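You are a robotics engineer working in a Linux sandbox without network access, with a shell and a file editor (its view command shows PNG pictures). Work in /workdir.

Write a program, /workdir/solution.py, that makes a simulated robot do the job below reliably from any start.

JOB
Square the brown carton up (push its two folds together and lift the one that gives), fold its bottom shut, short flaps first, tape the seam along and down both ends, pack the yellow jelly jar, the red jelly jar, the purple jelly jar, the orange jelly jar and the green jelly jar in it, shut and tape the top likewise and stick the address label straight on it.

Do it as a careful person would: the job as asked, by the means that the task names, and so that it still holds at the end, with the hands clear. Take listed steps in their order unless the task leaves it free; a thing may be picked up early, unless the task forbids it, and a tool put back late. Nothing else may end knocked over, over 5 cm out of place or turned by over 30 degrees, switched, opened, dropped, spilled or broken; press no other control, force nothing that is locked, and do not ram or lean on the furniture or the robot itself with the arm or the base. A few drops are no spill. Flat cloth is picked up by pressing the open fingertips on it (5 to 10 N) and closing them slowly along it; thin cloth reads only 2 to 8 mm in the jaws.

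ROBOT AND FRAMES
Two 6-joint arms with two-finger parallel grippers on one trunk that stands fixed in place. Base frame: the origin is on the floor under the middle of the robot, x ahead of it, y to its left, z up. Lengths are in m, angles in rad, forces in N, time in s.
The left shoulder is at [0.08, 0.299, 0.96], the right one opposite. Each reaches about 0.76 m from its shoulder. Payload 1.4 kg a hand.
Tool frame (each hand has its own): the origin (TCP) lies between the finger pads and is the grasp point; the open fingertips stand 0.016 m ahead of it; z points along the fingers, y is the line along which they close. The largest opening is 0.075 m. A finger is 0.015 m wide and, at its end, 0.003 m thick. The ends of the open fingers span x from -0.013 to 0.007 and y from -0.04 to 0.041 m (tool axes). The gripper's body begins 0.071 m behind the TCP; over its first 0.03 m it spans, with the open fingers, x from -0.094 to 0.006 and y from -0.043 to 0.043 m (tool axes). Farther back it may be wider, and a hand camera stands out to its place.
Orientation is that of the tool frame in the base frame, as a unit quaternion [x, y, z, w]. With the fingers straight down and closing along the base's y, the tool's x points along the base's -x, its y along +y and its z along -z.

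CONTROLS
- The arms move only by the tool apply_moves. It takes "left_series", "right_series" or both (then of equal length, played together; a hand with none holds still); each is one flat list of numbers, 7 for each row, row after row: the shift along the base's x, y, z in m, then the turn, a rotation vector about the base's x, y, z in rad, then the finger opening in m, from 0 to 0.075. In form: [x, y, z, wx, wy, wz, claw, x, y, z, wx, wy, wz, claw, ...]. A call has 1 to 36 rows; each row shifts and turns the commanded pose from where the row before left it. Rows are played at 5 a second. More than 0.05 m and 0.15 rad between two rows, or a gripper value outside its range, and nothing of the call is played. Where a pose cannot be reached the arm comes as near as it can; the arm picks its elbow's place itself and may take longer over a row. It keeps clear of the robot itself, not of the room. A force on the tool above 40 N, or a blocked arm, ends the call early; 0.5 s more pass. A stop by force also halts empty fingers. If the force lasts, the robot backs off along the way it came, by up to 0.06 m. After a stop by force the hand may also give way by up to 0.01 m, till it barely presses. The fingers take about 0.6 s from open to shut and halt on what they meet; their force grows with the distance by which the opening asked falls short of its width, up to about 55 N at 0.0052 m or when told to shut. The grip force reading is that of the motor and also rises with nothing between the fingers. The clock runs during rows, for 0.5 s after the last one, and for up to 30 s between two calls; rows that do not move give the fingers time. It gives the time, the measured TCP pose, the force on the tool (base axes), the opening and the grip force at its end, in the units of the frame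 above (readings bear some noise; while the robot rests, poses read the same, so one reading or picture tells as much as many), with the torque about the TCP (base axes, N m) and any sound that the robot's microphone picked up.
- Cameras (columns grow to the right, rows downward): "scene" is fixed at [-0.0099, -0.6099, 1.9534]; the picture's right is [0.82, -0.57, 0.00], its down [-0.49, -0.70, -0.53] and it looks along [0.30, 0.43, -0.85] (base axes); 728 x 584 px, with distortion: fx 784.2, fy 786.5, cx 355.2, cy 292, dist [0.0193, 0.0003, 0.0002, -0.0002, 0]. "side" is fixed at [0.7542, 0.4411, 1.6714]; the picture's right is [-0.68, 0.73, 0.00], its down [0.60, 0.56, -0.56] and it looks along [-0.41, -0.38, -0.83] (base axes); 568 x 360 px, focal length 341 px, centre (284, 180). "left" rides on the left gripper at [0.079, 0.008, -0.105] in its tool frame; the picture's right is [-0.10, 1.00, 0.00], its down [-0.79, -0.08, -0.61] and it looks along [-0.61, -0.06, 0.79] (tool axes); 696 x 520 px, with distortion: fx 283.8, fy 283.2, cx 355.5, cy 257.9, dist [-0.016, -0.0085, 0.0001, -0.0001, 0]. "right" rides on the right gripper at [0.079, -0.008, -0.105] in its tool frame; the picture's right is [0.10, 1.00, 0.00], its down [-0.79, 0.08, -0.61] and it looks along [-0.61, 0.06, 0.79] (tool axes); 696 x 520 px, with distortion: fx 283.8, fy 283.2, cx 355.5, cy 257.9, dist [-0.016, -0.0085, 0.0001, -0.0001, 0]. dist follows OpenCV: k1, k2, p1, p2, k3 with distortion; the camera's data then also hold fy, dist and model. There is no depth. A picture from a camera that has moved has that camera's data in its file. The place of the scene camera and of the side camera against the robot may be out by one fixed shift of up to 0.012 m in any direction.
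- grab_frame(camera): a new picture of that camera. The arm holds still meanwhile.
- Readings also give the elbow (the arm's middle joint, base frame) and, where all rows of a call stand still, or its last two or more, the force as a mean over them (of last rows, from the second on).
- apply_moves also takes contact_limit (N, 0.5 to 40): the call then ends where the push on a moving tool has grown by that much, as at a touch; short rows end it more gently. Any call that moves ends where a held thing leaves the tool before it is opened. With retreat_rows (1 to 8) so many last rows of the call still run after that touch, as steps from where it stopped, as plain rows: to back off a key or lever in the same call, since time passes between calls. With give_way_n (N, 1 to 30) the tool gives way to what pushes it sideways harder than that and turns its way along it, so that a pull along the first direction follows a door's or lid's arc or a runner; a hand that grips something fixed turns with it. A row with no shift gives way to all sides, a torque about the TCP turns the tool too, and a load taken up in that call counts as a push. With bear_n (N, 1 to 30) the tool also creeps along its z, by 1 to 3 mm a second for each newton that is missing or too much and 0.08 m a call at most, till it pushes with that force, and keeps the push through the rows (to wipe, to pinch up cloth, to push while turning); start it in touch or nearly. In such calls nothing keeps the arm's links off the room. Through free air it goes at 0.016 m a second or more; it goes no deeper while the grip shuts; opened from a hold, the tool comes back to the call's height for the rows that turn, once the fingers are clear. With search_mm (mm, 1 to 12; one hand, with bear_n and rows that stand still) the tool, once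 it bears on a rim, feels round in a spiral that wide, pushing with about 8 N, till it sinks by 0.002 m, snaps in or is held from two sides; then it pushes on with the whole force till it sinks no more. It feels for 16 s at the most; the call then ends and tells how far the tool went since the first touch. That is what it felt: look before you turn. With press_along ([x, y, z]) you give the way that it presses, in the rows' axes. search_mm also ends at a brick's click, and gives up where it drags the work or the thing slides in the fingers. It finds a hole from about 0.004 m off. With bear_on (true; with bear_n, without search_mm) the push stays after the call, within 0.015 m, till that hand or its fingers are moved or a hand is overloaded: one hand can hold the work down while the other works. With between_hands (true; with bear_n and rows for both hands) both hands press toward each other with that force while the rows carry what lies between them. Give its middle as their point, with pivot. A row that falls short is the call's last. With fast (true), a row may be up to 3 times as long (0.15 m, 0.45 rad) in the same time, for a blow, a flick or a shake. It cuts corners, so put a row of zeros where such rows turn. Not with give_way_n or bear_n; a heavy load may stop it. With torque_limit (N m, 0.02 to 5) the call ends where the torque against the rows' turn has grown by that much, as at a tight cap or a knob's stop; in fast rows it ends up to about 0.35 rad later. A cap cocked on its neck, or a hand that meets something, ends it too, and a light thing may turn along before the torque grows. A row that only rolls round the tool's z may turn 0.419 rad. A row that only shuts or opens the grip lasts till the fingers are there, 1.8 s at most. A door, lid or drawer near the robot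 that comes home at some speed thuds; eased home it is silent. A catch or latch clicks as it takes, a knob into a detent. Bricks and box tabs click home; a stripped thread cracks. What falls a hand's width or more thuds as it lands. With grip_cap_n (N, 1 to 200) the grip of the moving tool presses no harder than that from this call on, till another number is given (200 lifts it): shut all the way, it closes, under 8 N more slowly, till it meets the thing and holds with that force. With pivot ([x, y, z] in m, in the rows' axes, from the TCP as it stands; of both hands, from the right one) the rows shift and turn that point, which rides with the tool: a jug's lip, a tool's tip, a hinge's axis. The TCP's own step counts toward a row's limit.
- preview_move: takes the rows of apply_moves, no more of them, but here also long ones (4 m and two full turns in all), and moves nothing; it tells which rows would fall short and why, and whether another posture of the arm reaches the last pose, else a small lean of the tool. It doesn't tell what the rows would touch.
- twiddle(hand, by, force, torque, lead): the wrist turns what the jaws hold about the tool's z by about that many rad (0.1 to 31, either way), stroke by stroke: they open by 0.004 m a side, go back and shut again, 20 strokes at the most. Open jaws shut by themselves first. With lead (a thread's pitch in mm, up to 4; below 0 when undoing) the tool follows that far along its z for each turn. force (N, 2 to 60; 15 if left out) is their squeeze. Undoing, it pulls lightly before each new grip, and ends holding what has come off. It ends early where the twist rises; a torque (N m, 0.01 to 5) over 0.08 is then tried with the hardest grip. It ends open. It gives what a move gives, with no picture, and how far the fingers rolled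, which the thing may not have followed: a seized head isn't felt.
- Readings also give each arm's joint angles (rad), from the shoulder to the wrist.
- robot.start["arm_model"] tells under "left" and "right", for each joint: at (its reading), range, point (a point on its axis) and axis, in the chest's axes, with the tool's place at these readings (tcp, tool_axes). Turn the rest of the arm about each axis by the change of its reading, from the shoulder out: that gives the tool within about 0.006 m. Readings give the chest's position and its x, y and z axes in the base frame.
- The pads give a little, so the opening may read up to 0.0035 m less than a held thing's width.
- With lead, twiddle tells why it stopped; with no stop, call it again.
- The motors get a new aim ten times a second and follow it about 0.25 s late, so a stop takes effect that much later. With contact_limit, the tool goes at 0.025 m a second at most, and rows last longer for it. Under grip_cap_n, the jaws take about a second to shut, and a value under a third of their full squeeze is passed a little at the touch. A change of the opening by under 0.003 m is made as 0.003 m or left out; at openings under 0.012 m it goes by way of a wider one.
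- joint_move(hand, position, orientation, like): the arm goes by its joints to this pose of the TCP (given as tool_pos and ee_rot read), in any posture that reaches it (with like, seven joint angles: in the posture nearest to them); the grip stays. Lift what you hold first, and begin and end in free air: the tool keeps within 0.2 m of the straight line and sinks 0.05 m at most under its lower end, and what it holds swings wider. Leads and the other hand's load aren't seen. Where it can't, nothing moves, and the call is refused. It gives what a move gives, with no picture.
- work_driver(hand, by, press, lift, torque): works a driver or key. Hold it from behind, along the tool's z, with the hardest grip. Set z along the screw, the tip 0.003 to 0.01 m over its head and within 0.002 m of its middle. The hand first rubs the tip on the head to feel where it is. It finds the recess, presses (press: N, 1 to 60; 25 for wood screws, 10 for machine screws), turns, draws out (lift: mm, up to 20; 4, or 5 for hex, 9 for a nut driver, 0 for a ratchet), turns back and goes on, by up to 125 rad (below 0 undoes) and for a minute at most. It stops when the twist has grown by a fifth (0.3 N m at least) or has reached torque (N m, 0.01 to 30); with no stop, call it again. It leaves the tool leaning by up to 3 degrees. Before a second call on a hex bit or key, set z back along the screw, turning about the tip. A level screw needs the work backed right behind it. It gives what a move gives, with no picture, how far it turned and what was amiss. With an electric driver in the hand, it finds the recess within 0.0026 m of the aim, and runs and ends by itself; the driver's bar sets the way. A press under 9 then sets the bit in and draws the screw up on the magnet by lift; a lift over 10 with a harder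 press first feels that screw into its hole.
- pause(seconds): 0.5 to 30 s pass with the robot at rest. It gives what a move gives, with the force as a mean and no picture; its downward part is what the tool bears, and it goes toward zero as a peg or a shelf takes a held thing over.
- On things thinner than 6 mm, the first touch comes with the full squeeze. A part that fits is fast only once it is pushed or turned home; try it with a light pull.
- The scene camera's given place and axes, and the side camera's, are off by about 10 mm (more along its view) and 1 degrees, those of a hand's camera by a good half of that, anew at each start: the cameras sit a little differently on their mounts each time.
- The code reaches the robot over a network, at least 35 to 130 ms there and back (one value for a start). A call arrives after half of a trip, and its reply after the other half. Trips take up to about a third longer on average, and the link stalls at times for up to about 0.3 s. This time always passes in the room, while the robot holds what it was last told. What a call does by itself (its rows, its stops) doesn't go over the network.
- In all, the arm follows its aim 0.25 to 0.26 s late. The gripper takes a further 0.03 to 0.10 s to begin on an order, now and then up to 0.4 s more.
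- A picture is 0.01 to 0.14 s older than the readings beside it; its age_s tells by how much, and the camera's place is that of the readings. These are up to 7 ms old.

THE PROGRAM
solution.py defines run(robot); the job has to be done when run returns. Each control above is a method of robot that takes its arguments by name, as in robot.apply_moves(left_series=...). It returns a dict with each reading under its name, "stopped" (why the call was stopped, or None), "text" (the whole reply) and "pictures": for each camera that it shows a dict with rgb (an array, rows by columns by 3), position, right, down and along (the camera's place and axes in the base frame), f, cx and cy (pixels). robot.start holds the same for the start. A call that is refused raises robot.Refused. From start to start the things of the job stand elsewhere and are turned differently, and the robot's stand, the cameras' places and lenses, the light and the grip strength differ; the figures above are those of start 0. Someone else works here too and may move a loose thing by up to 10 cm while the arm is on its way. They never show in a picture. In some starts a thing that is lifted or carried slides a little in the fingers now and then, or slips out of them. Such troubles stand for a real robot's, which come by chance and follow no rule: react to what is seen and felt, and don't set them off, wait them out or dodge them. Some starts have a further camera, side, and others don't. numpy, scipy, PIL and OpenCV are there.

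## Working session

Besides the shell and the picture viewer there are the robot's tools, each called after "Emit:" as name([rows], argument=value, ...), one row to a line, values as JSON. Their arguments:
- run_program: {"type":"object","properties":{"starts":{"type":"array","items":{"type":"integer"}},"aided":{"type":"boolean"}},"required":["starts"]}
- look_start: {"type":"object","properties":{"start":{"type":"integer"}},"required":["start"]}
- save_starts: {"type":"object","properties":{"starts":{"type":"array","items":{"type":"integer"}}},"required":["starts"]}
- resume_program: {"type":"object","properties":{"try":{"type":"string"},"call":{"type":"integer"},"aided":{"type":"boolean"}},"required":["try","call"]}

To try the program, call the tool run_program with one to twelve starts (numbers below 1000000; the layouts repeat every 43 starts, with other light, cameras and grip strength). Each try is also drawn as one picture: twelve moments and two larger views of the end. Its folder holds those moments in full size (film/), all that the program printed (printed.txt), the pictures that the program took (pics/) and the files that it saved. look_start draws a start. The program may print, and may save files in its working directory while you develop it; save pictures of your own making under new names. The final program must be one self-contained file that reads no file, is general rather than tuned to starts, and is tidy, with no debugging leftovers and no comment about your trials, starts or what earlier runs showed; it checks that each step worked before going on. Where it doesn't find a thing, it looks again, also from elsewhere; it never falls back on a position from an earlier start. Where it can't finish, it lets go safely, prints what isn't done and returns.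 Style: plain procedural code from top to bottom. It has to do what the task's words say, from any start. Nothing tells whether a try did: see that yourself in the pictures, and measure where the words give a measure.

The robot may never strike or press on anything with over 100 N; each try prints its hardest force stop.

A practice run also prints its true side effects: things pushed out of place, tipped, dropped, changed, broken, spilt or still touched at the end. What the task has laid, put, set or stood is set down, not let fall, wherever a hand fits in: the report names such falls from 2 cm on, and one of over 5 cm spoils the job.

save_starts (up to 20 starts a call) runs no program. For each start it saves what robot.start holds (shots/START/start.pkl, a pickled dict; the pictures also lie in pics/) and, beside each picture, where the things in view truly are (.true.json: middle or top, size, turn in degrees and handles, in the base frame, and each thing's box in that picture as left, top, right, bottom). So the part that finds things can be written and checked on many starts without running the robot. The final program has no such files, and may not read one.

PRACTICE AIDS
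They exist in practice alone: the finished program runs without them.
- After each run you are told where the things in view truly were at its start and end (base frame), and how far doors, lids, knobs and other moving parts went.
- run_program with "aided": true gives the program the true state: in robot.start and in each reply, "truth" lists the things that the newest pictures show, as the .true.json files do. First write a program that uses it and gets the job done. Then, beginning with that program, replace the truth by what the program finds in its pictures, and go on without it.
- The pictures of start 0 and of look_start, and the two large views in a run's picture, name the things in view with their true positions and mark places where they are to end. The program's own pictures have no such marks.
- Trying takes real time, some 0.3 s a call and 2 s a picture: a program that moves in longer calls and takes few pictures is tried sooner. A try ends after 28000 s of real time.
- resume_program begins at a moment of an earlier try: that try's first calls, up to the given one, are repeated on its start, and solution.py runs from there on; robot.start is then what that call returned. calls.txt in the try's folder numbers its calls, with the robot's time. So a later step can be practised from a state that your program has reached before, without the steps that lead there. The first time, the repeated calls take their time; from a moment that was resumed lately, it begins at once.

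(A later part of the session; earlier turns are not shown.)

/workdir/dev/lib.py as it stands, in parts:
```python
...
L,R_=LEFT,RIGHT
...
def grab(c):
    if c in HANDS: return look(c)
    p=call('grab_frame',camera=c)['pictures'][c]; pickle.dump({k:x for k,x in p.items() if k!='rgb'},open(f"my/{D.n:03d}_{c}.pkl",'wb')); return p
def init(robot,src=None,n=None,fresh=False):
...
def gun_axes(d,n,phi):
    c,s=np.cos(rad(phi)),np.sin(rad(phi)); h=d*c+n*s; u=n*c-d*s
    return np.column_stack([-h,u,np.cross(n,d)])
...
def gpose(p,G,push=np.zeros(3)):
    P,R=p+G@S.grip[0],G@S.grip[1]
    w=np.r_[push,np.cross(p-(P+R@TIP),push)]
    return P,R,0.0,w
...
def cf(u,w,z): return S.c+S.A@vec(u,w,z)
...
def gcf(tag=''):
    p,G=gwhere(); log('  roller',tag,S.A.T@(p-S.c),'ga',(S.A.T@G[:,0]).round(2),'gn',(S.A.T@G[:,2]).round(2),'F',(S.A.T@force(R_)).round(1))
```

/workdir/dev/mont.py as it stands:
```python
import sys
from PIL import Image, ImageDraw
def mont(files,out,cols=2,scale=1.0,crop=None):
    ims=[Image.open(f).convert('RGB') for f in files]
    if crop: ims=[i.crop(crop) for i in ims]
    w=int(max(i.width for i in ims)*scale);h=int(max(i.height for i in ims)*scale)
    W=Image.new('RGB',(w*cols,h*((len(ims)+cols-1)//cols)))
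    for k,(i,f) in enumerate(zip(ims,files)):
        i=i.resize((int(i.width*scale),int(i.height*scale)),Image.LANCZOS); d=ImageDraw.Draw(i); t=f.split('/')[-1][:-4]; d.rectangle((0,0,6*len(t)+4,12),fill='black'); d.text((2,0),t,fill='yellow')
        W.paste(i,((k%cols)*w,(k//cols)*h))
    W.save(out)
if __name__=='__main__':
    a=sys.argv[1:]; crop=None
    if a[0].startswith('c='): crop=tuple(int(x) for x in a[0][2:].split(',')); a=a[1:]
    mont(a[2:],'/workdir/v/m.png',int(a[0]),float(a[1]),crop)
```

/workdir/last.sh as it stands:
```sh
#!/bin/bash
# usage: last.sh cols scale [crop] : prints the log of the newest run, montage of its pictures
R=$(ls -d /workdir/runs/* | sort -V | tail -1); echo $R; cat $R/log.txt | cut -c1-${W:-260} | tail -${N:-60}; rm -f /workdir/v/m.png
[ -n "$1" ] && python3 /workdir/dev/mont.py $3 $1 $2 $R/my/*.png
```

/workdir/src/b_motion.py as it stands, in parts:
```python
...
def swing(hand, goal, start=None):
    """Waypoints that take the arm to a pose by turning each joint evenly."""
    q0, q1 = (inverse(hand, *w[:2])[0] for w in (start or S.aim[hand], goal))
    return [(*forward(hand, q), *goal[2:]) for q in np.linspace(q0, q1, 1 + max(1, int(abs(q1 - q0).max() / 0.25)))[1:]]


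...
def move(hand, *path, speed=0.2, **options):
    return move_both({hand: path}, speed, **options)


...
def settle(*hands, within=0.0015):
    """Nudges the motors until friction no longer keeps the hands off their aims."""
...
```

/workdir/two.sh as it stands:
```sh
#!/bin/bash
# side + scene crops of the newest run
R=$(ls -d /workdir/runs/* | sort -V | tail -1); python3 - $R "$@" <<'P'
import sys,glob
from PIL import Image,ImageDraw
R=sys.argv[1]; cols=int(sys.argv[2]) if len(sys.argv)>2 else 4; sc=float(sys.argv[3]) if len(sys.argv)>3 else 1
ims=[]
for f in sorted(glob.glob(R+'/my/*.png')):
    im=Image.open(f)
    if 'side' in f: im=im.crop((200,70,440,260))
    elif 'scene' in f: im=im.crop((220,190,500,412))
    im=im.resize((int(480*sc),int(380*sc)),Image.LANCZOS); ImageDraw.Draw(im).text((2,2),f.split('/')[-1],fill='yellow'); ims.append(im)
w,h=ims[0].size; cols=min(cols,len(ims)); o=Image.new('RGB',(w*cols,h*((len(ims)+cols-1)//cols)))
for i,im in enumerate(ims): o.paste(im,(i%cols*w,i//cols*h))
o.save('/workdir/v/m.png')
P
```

```bash
cd /workdir; cat > solution.py <<'E'
import sys; sys.path.insert(0,'/workdir/dev')
from lib import *
@main
def run(robot):
    init(robot,'051',101)
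    u=S.A[:,0]
    G=gun_axes(-u,EZ,123)
    move(R_,*swing(R_,gpose(cf(0.15,0,0.10),G)),gpose(cf(0.075,0,0.035),G),speed=0.15); settle(R_); gcf()
    move(R_,gpose(cf(0.075,0,0.012),G,-4*EZ),speed=0.02); gcf()
    for x in (0.06,0.04,0.02,0.0):
        move(R_,gpose(cf(x,0,0.012),G,-4*EZ),speed=0.03); gcf()
    grab('side')
    move(R_,gpose(cf(0.0,0,0.015),G),gpose(cf(0.0,0,0.045),G),speed=0.03); gcf()
    grab('side'); grab('scene')
E

```

```text
(no output)
```

Emit:
resume_program(try="runs/051_start17", call=101, aided=true)

```text
start 17: the program ran to its end; ended at 181 s after 14 calls; force stops 0; side effects: pc carton back bottom is still touched; pc carton front bottom is still touched; pc gun is still touched; picture: runs/062_start17/film.png
truly, at the start (base frame, m): brown carton middle [0.445, 0.085, 0.742], turned -90.0 degrees; jelly jar middle [0.331, 0.439, 0.772], turned 65.0 degrees; brown carton inside top [0.4, 0.085, 0.818], turned -90.0 degrees; jelly jar middle [0.409, 0.342, 0.772], turned -115.0 degrees; jelly jar middle [0.426, 0.441, 0.772], turned -154.0 degrees; jelly jar middle [0.51, -0.43, 0.772], turned -110.0 degrees; jelly jar middle [0.369, -0.496, 0.772], turned 27.0 degrees; address label middle [0.54, 0.305, 0.815], turned -90.0 degrees; red tape gun middle [0.489, -0.303, 0.769], turned 5.0 degrees; parcel twine middle [0.61, -0.49, 0.778], turned -90.0 degrees; brown carton right bottom flap middle [0.36, -0.1, 0.744], turned to -0.0 degrees (shut 90.0, open 0.0); gift tag box middle [0.57, 0.535, 0.755], turned -82.0 degrees; brown carton right wall middle [0.445, -0.1, 0.744], turned to 2.0 degrees (shut 90.0, open 0.0); brown carton back bottom flap middle [0.356, -0.065, 0.751], turned to 0.0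 degrees (shut 90.0, open 0.0); brown carton back wall middle [0.445, -0.065, 0.751], turned to 178.0 degrees (shut 90.0, open 0.0); label feeder middle [0.566, 0.305, 0.777], turned -90.0 degrees
truly, at the end (base frame, m): brown carton middle [0.363, 0.08, 0.866], turned -130.0 degrees; jelly jar middle [0.331, 0.439, 0.772], turned 65.0 degrees; brown carton inside top [0.422, 0.031, 0.911], turned -130.0 degrees; jelly jar middle [0.409, 0.342, 0.772], turned -115.0 degrees; jelly jar middle [0.426, 0.441, 0.772], turned -154.0 degrees; jelly jar middle [0.51, -0.43, 0.772], turned -110.0 degrees; jelly jar middle [0.369, -0.496, 0.772], turned 27.0 degrees; address label middle [0.54, 0.305, 0.815], turned -90.0 degrees; brown carton left bottom flap middle [0.468, 0.087, 0.913], turned to 90.0 degrees (shut 90.0, open 0.0); brown carton left wall middle [0.493, 0.116, 0.866], turned to 88.9 degrees (shut 90.0, open 0.0); brown carton front bottom flap middle [0.392, 0.056, 0.917], turned to 90.3 degrees (shut 90.0, open 0.0); red tape gun middle [0.344, -0.075, 1.06], turned 45.0 degrees; brown carton back bottom flap middle [0.45, 0.005, 0.917], turned to 89.9 degrees (shut 90.0, open 0.0); brown carton back wall middle [0.48, -0.02, 0.866], turned to 91.1 degrees (shut 90.0, open 0.0); brown carton right bottom flap middle [0.375, -0.027, 0.913], turned to 90.0 degrees (shut 90.0, open 0.0); brown carton back top flap middle [0.479, -0.019, 0.778], turned to 1.0 degrees (shut 90.0, open 0.0)
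truly, parts that move: brown carton right bottom flap turns from 90 (shut) to 0 (open) degrees: -0 at the start, -0 to 90 on the way, 90 at the end; brown carton right wall turns from 90 (shut) to 0 (open) degrees: 2 at the start, 2 to 89.3 on the way, 89 at the end; brown carton back bottom flap turns from 90 (shut) to 0 (open) degrees: 0 at the start, 0 to 90.1 on the way, 89.9 at the end; brown carton back wall turns from 90 (shut) to 0 (open) degrees: 178 at the start, 90.7 to 178 on the way, 91.1 at the end; brown carton front bottom flap turns from 90 (shut) to 0 (open) degrees: 90.3 at the start, 49.1 to 90.3 on the way, 90.3 at the end; brown carton left bottom flap turns from 90 (shut) to 0 (open) degrees: 90 at the start, 87.6 to 90 on the way, 90 at the end; brown carton left wall turns from 90 (shut) to 0 (open) degrees: 89.3 at the start, 88.9 to 89.3 on the way, 88.9 at the end; brown carton back top flap turns from 90 (shut) to 0 (open) degrees: 0.4 at the start, 0.4 to 1 on the way, 1 at the end
```

```bash
cd /workdir; W=300 ./last.sh | sed 's/ L\[.*g[0-9] / /; s/ t90 bb.*//'; ./two.sh 3 1.3
```

```text
/workdir/runs/062_start17
  !reserve right -0.36 [ 1.29 -0.16  1.8   1.9  -1.23 -0.55]
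#102 [167] R[0.304 -0.125 1.099] e[1 2 -1] r2 F[-1 2 -4] o22 g56 C[0.363 0.08 0.866] y-130
#103 [168] settle R[0.305 -0.121 1.097] e[2 5 -4] r3 F[2 -2 -6] o22 g56 C[0.363 0.08 0.866] y-130
#104 [169] settle R[0.305 -0.12 1.098] e[2 6 -2] r4 F[2 2 -6] o22 g56 C[0.363 0.08 0.866] y-130
#105 [170] settle R[0.305 -0.121 1.099] e[2 6 -2] r4 F[4 -2 -6] o22 g56 C[0.363 0.08 0.866] y-130
#106 [171] settle R[0.306 -0.12 1.099] e[3 6 -1] r2 F[3 0 -6] o22 g56 C[0.363 0.08 0.866] y-130
  roller  [ 0.062 -0.004  0.039] ga [-0.58 -0.01 -0.82] gn [ 0.01 -1.    0.01] F [-1.8  1.9 -5.9]
#107 [173] R[0.301 -0.133 1.083] e[-2 -7 6] r4 F[-1 1 2] o22 g57 heard:rip C[0.363 0.08 0.866] y-130
  roller  [0.091 0.006 0.01 ] ga [-0.5   0.02 -0.87] gn [ 0.   -1.   -0.02] F [-0.1 -1.7  2.4]
#108 [174] R[0.308 -0.121 1.084] e[-4 -7 6] r4 F[0 -2 0] o22 g56 C[0.363 0.08 0.866] y-130
  roller  [0.078 0.005 0.009] ga [-0.49  0.02 -0.87] gn [ 0.01 -1.   -0.03] F [1.8 1.1 0.2]
#109 [176] R[0.319 -0.104 1.083] e[-5 -6 6] r4 F[0 -4 0] o22 g56 heard:rip C[0.363 0.08 0.866] y-130
  roller  [0.057 0.003 0.009] ga [-0.49  0.02 -0.87] gn [ 0.01 -1.   -0.03] F [ 3.   2.5 -0.1]
#110 [177] R[0.331 -0.09 1.084] e[-5 -8 6] r4 F[-1 -2 1] o22 g56 heard:rip C[0.363 0.08 0.866] y-130
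  roller  [0.039 0.005 0.01 ] ga [-0.49  0.02 -0.87] gn [ 0.01 -1.   -0.03] F [2.1 0.7 1.3]
#111 [178] R[0.342 -0.073 1.083] e[-6 -7 6] r4 F[-1 -1 0] o22 g56 heard:rip C[0.363 0.08 0.866] y-130
  roller  [0.019 0.004 0.009] ga [-0.49  0.03 -0.87] gn [ 0.01 -1.   -0.03] F [ 1.7 -0.4  0.3]
#113 [181] R[0.343 -0.069 1.113] e[-4 -3 2] r3 F[0 -5 -7] o22 g56 C[0.363 0.08 0.866] y-130
  roller  [0.014 0.001 0.04 ] ga [-0.5   0.01 -0.87] gn [ 0.01 -1.   -0.02] F [ 4.   3.5 -6.9]
```

View /workdir/v/m.png

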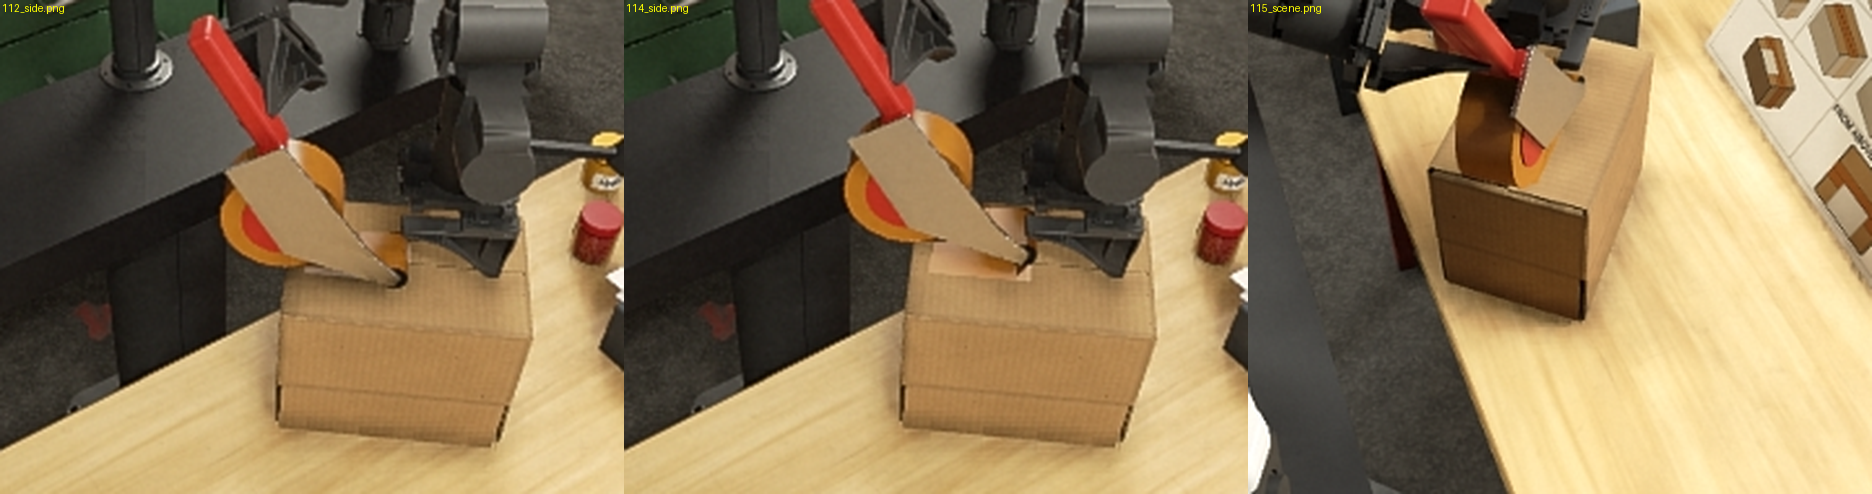

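```bash
cd /workdir; cat dev/lib.py; cat solution.py
```

```text
# dev harness: production parts + logging, resume, cached calibration
import glob,os,json,pickle,sys,hashlib,time
for _f in sorted(glob.glob('/workdir/src/*.py')): exec(compile(open(_f).read(),_f,'exec'))
from PIL import Image
np.set_printoptions(precision=3,suppress=True,linewidth=200)
L,R_=LEFT,RIGHT
class D: n=0; hist={}; tag=''; quiet=False
def log(*a):
    with open('log.txt','a') as f: print(*a,file=f)
def truth(name): return [t for t in S.reply.get('truth',[]) if t['name']==name]
def tsum():
    o=[]
    for t in S.reply.get('truth',[]):
        n=t['name']
        if n=='brown carton': o.append(f"C{t['centre']} y{t['yaw']:.0f} t{t['tilt']}".replace(', ',' '))
        elif 'now' in t: o.append(''.join(w[0] for w in n.split()[2:4])+f":{t['now']:.0f}")
    return ' '.join(sorted(o))
def snap():
    D.hist[D.n]=pickle.dumps({k:v for k,v in vars(S).items() if k not in('robot','reply','views')})
    with open('hist.pkl','ab') as f: pickle.dump((D.n,D.hist[D.n]),f)
_call,_play,_look,_anchor=call,play,look,anchor
def call(name,**a):
    snap(); r=_call(name,**a); D.n+=1
    if name=='grab_frame':
        p=r['pictures'][a['camera']]; os.makedirs('my',exist_ok=True); Image.fromarray(p['rgb']).save(f"my/{D.n:03d}_{a['camera']}.png")
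    return r
def show(hs,tag=''):
    r=S.reply; out=f"#{D.n} [{r['time_s']:.0f}] {tag} "
    for h in hs:
        p,R=where(h); c,Rc=S.aim[h][:2]
        out+=f"{h[0].upper()}{p} e{((p-c)*1000).round().astype(int)} r{np.degrees(np.linalg.norm(rotvec(R@Rc.T))):.0f} F{np.round(force(h)).astype(int)} o{opening(h)*1000:.0f} g{r[h+'_gripper_force']:.0f} "
    if r['stopped']: out+=' STOP '+str(r['stopped'])[:80]
    for k in r:
        if 'reach' in k or 'sound' in k or 'hear' in k: out+=f' {k[:24]}:{str(r[k])[:90]}'
    log(' '.join(out.split()).replace('[ ','['),tsum())
def play(rows,**kw):
    for h,v in rows.items():
        m=min(v,key=lambda w:reserve(h,*w[:2]))
        if reserve(h,*m[:2])<0: log('  !reserve',h,round(reserve(h,*m[:2]),2),motor_angles(h,*m[:2])[0].round(2))
    r=_play(rows,**kw)
    pickle.dump((D.n,S.command,{k:v for k,v in S.reply.items() if k!='pictures'}),open('replies.pkl','ab'))
    if not D.quiet or r: show(rows,sys._getframe(2).f_code.co_name[:6] if sys._getframe(2).f_code.co_name not in('move','run') else '')
    return r
def look(hand,picture=None):
    v=_look(hand,picture)
    if picture is None: pickle.dump({k:x for k,x in v.items() if k!='rgb'},open(f"my/{D.n:03d}_{hand}.pkl",'wb'))
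    return v
def grab(c):
    if c in HANDS: return look(c)
    p=call('grab_frame',camera=c)['pictures'][c]; pickle.dump({k:x for k,x in p.items() if k!='rgb'},open(f"my/{D.n:03d}_{c}.pkl",'wb')); return p
def init(robot,src=None,n=None,fresh=False):
    begin(robot); D.n=0; D.hist={}
    if src:
        src=glob.glob(f'/workdir/runs/{src}*')[0]; f=open(src+'/hist.pkl','rb')
        try:
            while 1: k,v=pickle.load(f); D.hist[k]=v
        except EOFError: pass
        with open('hist.pkl','wb') as g:
            for k in D.hist:
                if k<n: pickle.dump((k,D.hist[k]),g)
        vars(S).update(pickle.loads(D.hist[n])); S.aim={h:(*a[:3],np.r_[a[3],0,0,0][:6]) for h,a in S.aim.items()}; D.n=n; S.views=pickle.load(open(S.cache,'rb'))[3]; return
    key=hashlib.md5(repr([robot.start['left_tool_pos'],robot.start['right_tool_pos'],robot.start['pictures']['left']['f']]).encode()).hexdigest()[:8]
    os.makedirs('/workdir/cache',exist_ok=True); S.cache=f'/workdir/cache/{key}.pkl'; log(os.getcwd(),key)
    if os.path.exists(S.cache) and not fresh:
        S.errors,S.doubt,S.points,S.views=pickle.load(open(S.cache,'rb')); S.aim={h:(*where(h),WIDE,NO_PUSH) for h in HANDS}
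    else:
        D.quiet=True; S.views=calibrate(); D.quiet=False; pickle.dump((S.errors,S.doubt,S.points,S.views),open(S.cache,'wb'))
        for h in HANDS: log(h,np.degrees(S.errors[h][:6]).round(2),(S.errors[h][6:9]*1000).round(1),np.degrees(S.errors[h][9:]).round(2),len(S.points))
def tip(p,R,off=(0,0,0.016)): return np.array(p)-R@np.array(off)
T=0.7345
def main(f):
    def run(robot):
        try: f(robot)
        except BaseException:
            import traceback; log(traceback.format_exc()[-900:])
        finally: snap()
    return run
def gun_axes(d,n,phi):
    c,s=np.cos(rad(phi)),np.sin(rad(phi)); h=d*c+n*s; u=n*c-d*s
    return np.column_stack([-h,u,np.cross(n,d)])
def azv(az): return vec(np.cos(rad(az)),np.sin(rad(az)),0)
def gpose(p,G,push=np.zeros(3)):
    P,R=p+G@S.grip[0],G@S.grip[1]
    w=np.r_[push,np.cross(p-(P+R@TIP),push)]
    return P,R,0.0,w
def gwhere():
    P,R=where(R_); G=R@S.grip[1].T; return P-G@S.grip[0],G
def tgun():
    t=truth('red tape gun'); return t and (t[0]['centre'],t[0]['yaw'],t[0]['tilt'],t[0].get('handles'))
def camto(h,c,target,up=-15,claw=0.075,do=True):
    v=S.views[0 if h==L else 1]; m,A=v['mount']; c=np.array(c)
    z=unit(np.array(target)-c); best=None
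    for a in range(0,360,10):
        x=unit(np.cross(z,[np.cos(rad(a)),np.sin(rad(a)),0.01])); 
        for x in (x,np.cross(z,x)):
            C=np.column_stack([x,np.cross(z,x),z])@rot_x(rad(up)); R=C@A.T; p=c-R@m
            s=min(reserve(h,p,R),0.2)-abs(rotvec(R@S.aim[h][1].T)).sum()*0.02
            if (p+R@TIP)[2]>0.78 and (best is None or s>best[0]): best=(s,p,R)
    if do: go(h,best[1],best[2],claw)
    return best
def glog(tag=''):
    p,G=gwhere(); log('  gun',tag,p,'ga',G[:,0].round(2),'F',force(R_).round(1),'M',S.reply['right_torque'],tgun())
def cf(u,w,z): return S.c+S.A@vec(u,w,z)
def cR(heading,tilt,roll=0,lean=0): return S.A@rot_z(rad(90+heading))@rot_x(rad(lean))@pointing(0,tilt,roll)
def tp(h,u,w,z,R,claw=None,push=None): return pose(h,cf(u,w,z)-R@TIP,R,claw,push)
def flap(h,which,b,r,along,R,f=4.0,claw=None,off=0.006):
    "which: 'l','r' (short), 'f','b' (long); b angle; r from hinge; along = coordinate along the hinge"
    n={'l':-EX,'r':EX,'f':-EY,'b':EY}[which]; half=0.11 if which in 'lr' else 0.075; z0=-0.004 if which in 'lr' else 0
    a=rad(b); out=n*np.cos(a)+EZ*np.sin(a); d=EZ*np.cos(a)-n*np.sin(a)
    p=n*half+EZ*z0+d*r+out*off+(EY if which in 'lr' else EX)*along
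    return tp(h,*p,R,claw,-S.A@out*f)
def inf(h): p,R=where(h); return (S.A.T@(p+R@TIP-S.c))
def retruth():
    t=truth('brown carton')[0]; A=rot_z(rad(t['yaw'])); c=vec(*t['centre'])+A@vec(0,0.0768,0); log('  frame',S.A.T@(c-S.c)*[1,1,0],t['yaw']); S.c=vec(c[0],c[1],S.c[2]); S.A=A
def flap(h,which,b,r,along,R,f=3.0,claw=None,off=0.006,fr=0.0,shift=(0,0,0)):
    n={'l':-EX,'r':EX,'f':-EY,'b':EY}[which]; half=0.11 if which in 'lr' else 0.075; z0=-0.004 if which in 'lr' else 0
    a=rad(b); out=n*np.cos(a)+EZ*np.sin(a); d=EZ*np.cos(a)-n*np.sin(a)
    p=n*half+EZ*z0+d*r+out*off+(EY if which in 'lr' else EX)*along+vec(*shift)
    return tp(h,*p,R,claw,-S.A@(out*f+d*fr))
def t2m(p): return rot_z(rad(2.1))@vec(*p)+vec(0.0095,-0.002,-0.0055)
def retruth():
    t=truth('brown carton')[0]; A=rot_z(rad(t['yaw']+2.1)); c=t2m(t['centre'])+A@vec(0.003,0.0768,0); log('  frame',S.A.T@(c-S.c)*[1,1,0],t['yaw']); S.c=vec(c[0],c[1],S.c[2]); S.A=A
def tp(h,u,w,z,R,claw=None,push=NO_PUSH): return pose(h,cf(u,w,z)-R@TIP,R,claw,push)
def cv(*a): return S.A@vec(*a)
def both(): log('   L',inf(L),'R',inf(R_))
def fold(h,which,angles,r,along,R,f,brace=None,fr=2.0,fmax=12,shift=(0,0,0)):
    n={'l':-EX,'r':EX,'f':-EY,'b':EY}[which]
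    for b in angles:
        off=0.006+max(0,0.007*(1-b/40)); out=S.A@(n*np.cos(rad(b))+EZ*np.sin(rad(b)))
        w=flap(h,which,b,r,along,R,f=f,fr=fr*np.cos(rad(b)),off=off,shift=shift); paths={h:[w]}
        if brace: paths.update(brace(w))
        move_both(paths,speed=0.04); lag=(where(h)[0]-w[0])@out; f=np.clip(f+200*lag,1,fmax); log('    lag',round(lag*1000),'f',round(f,1))
    return f
def about(w,point,spin,push=NO_PUSH,claw=None):
    Q=turn(spin); return point+Q@(w[0]-point),Q@w[1],w[2] if claw is None else claw,np.r_[push,0,0,0][:6]
def firm(*hands,gain=0.7,lim=0.2):
    for h in hands:
        miss=inverse(h,*S.aim[h][:2])[0]-inverse(h,*where(h))[0]; S.trim[h]=np.clip(S.trim[h]+gain*miss,-lim*vec(.2,.2,.2,1,1,1),lim*vec(.2,.2,.2,1,1,1))
def straddle(h,u,wn,z,o,R,push=NO_PUSH):
    "pose with the near (-w) fingertip's inner edge at (u,wn,z)"
    y=R[:,1]*np.sign(R[:,1]@S.A[:,1])
    return pose(h,cf(u,wn,z)+y*o/2-R@TIP,R,o,np.r_[push,0,0,0][:6])
def arc(b,r=0.06,off=0.004):
    a=rad(b); return -0.075+r*np.sin(a)-off*np.cos(a), r*np.cos(a)+off*np.sin(a)
def miss(h): p,R=where(h); return S.aim[h][0]+S.aim[h][1]@TIP-p-R@TIP
def follow(goals,within=0.004,tries=3,speed=0.04,gain=0.7):
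    move_both({h:[w] for h,w in goals.items()},speed=speed)
    for _ in range(tries):
        off=[h for h in goals if np.linalg.norm(miss(h))>within]
        if not off: break
        firm(*off,gain=gain,lim=0.25); move_both({h:[S.aim[h]] for h in off})
def roof(U,o=0.075,steps=((0.042,7,12),(0.035,5,14),(0.025,4,15),(0.015,3,16),(0.005,3,16),(0.004,3,15))):
    for z,t,f in steps:
        zm=inf(L)[2]; o=min(o,2*(0.075-np.sqrt(max(0.05**2-(zm-0.004)**2,0))))
        move(L,tp(L,U,0,z,cR(0,t,-90),o,cv(0,0,-f)),speed=0.04)
def getgun(tilt=25):
    R=pointing(7,tilt,0); p=vec(0.4449,-0.3149,T+0.033)
    move(R_,*swing(R_,pose(R_,p-R[:,2]*0.1,R,0.05,NO_PUSH)))
    go(R_,p,speed=0.1); settle(R_); go(R_,claw=0.0); move(R_,pose(R_),pose(R_))
    P,R=where(R_); G=rot_z(rad(7)); c=vec(0.6532,-0.3208,T+0.03); S.grip=(G.T@(P-c),G.T@R)
    S.load[R_]=(3.7,S.grip[1].T@(vec(-0.115,0.04,0)-S.grip[0])); S.trim[R_]=np.zeros(6)
    shift(R_,vec(0,0,0.1),speed=0.1)
def gcf(tag=''):
    p,G=gwhere(); log('  roller',tag,S.A.T@(p-S.c),'ga',(S.A.T@G[:,0]).round(2),'gn',(S.A.T@G[:,2]).round(2),'F',(S.A.T@force(R_)).round(1))
import sys; sys.path.insert(0,'/workdir/dev')
from lib import *
@main
def run(robot):
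    init(robot,'051',101)
    u=S.A[:,0]
    G=gun_axes(-u,EZ,123)
    move(R_,*swing(R_,gpose(cf(0.15,0,0.10),G)),gpose(cf(0.075,0,0.035),G),speed=0.15); settle(R_); gcf()
    move(R_,gpose(cf(0.075,0,0.012),G,-4*EZ),speed=0.02); gcf()
    for x in (0.06,0.04,0.02,0.0):
        move(R_,gpose(cf(x,0,0.012),G,-4*EZ),speed=0.03); gcf()
    grab('side')
    move(R_,gpose(cf(0.0,0,0.015),G),gpose(cf(0.0,0,0.045),G),speed=0.03); gcf()
    grab('side'); grab('scene')
```

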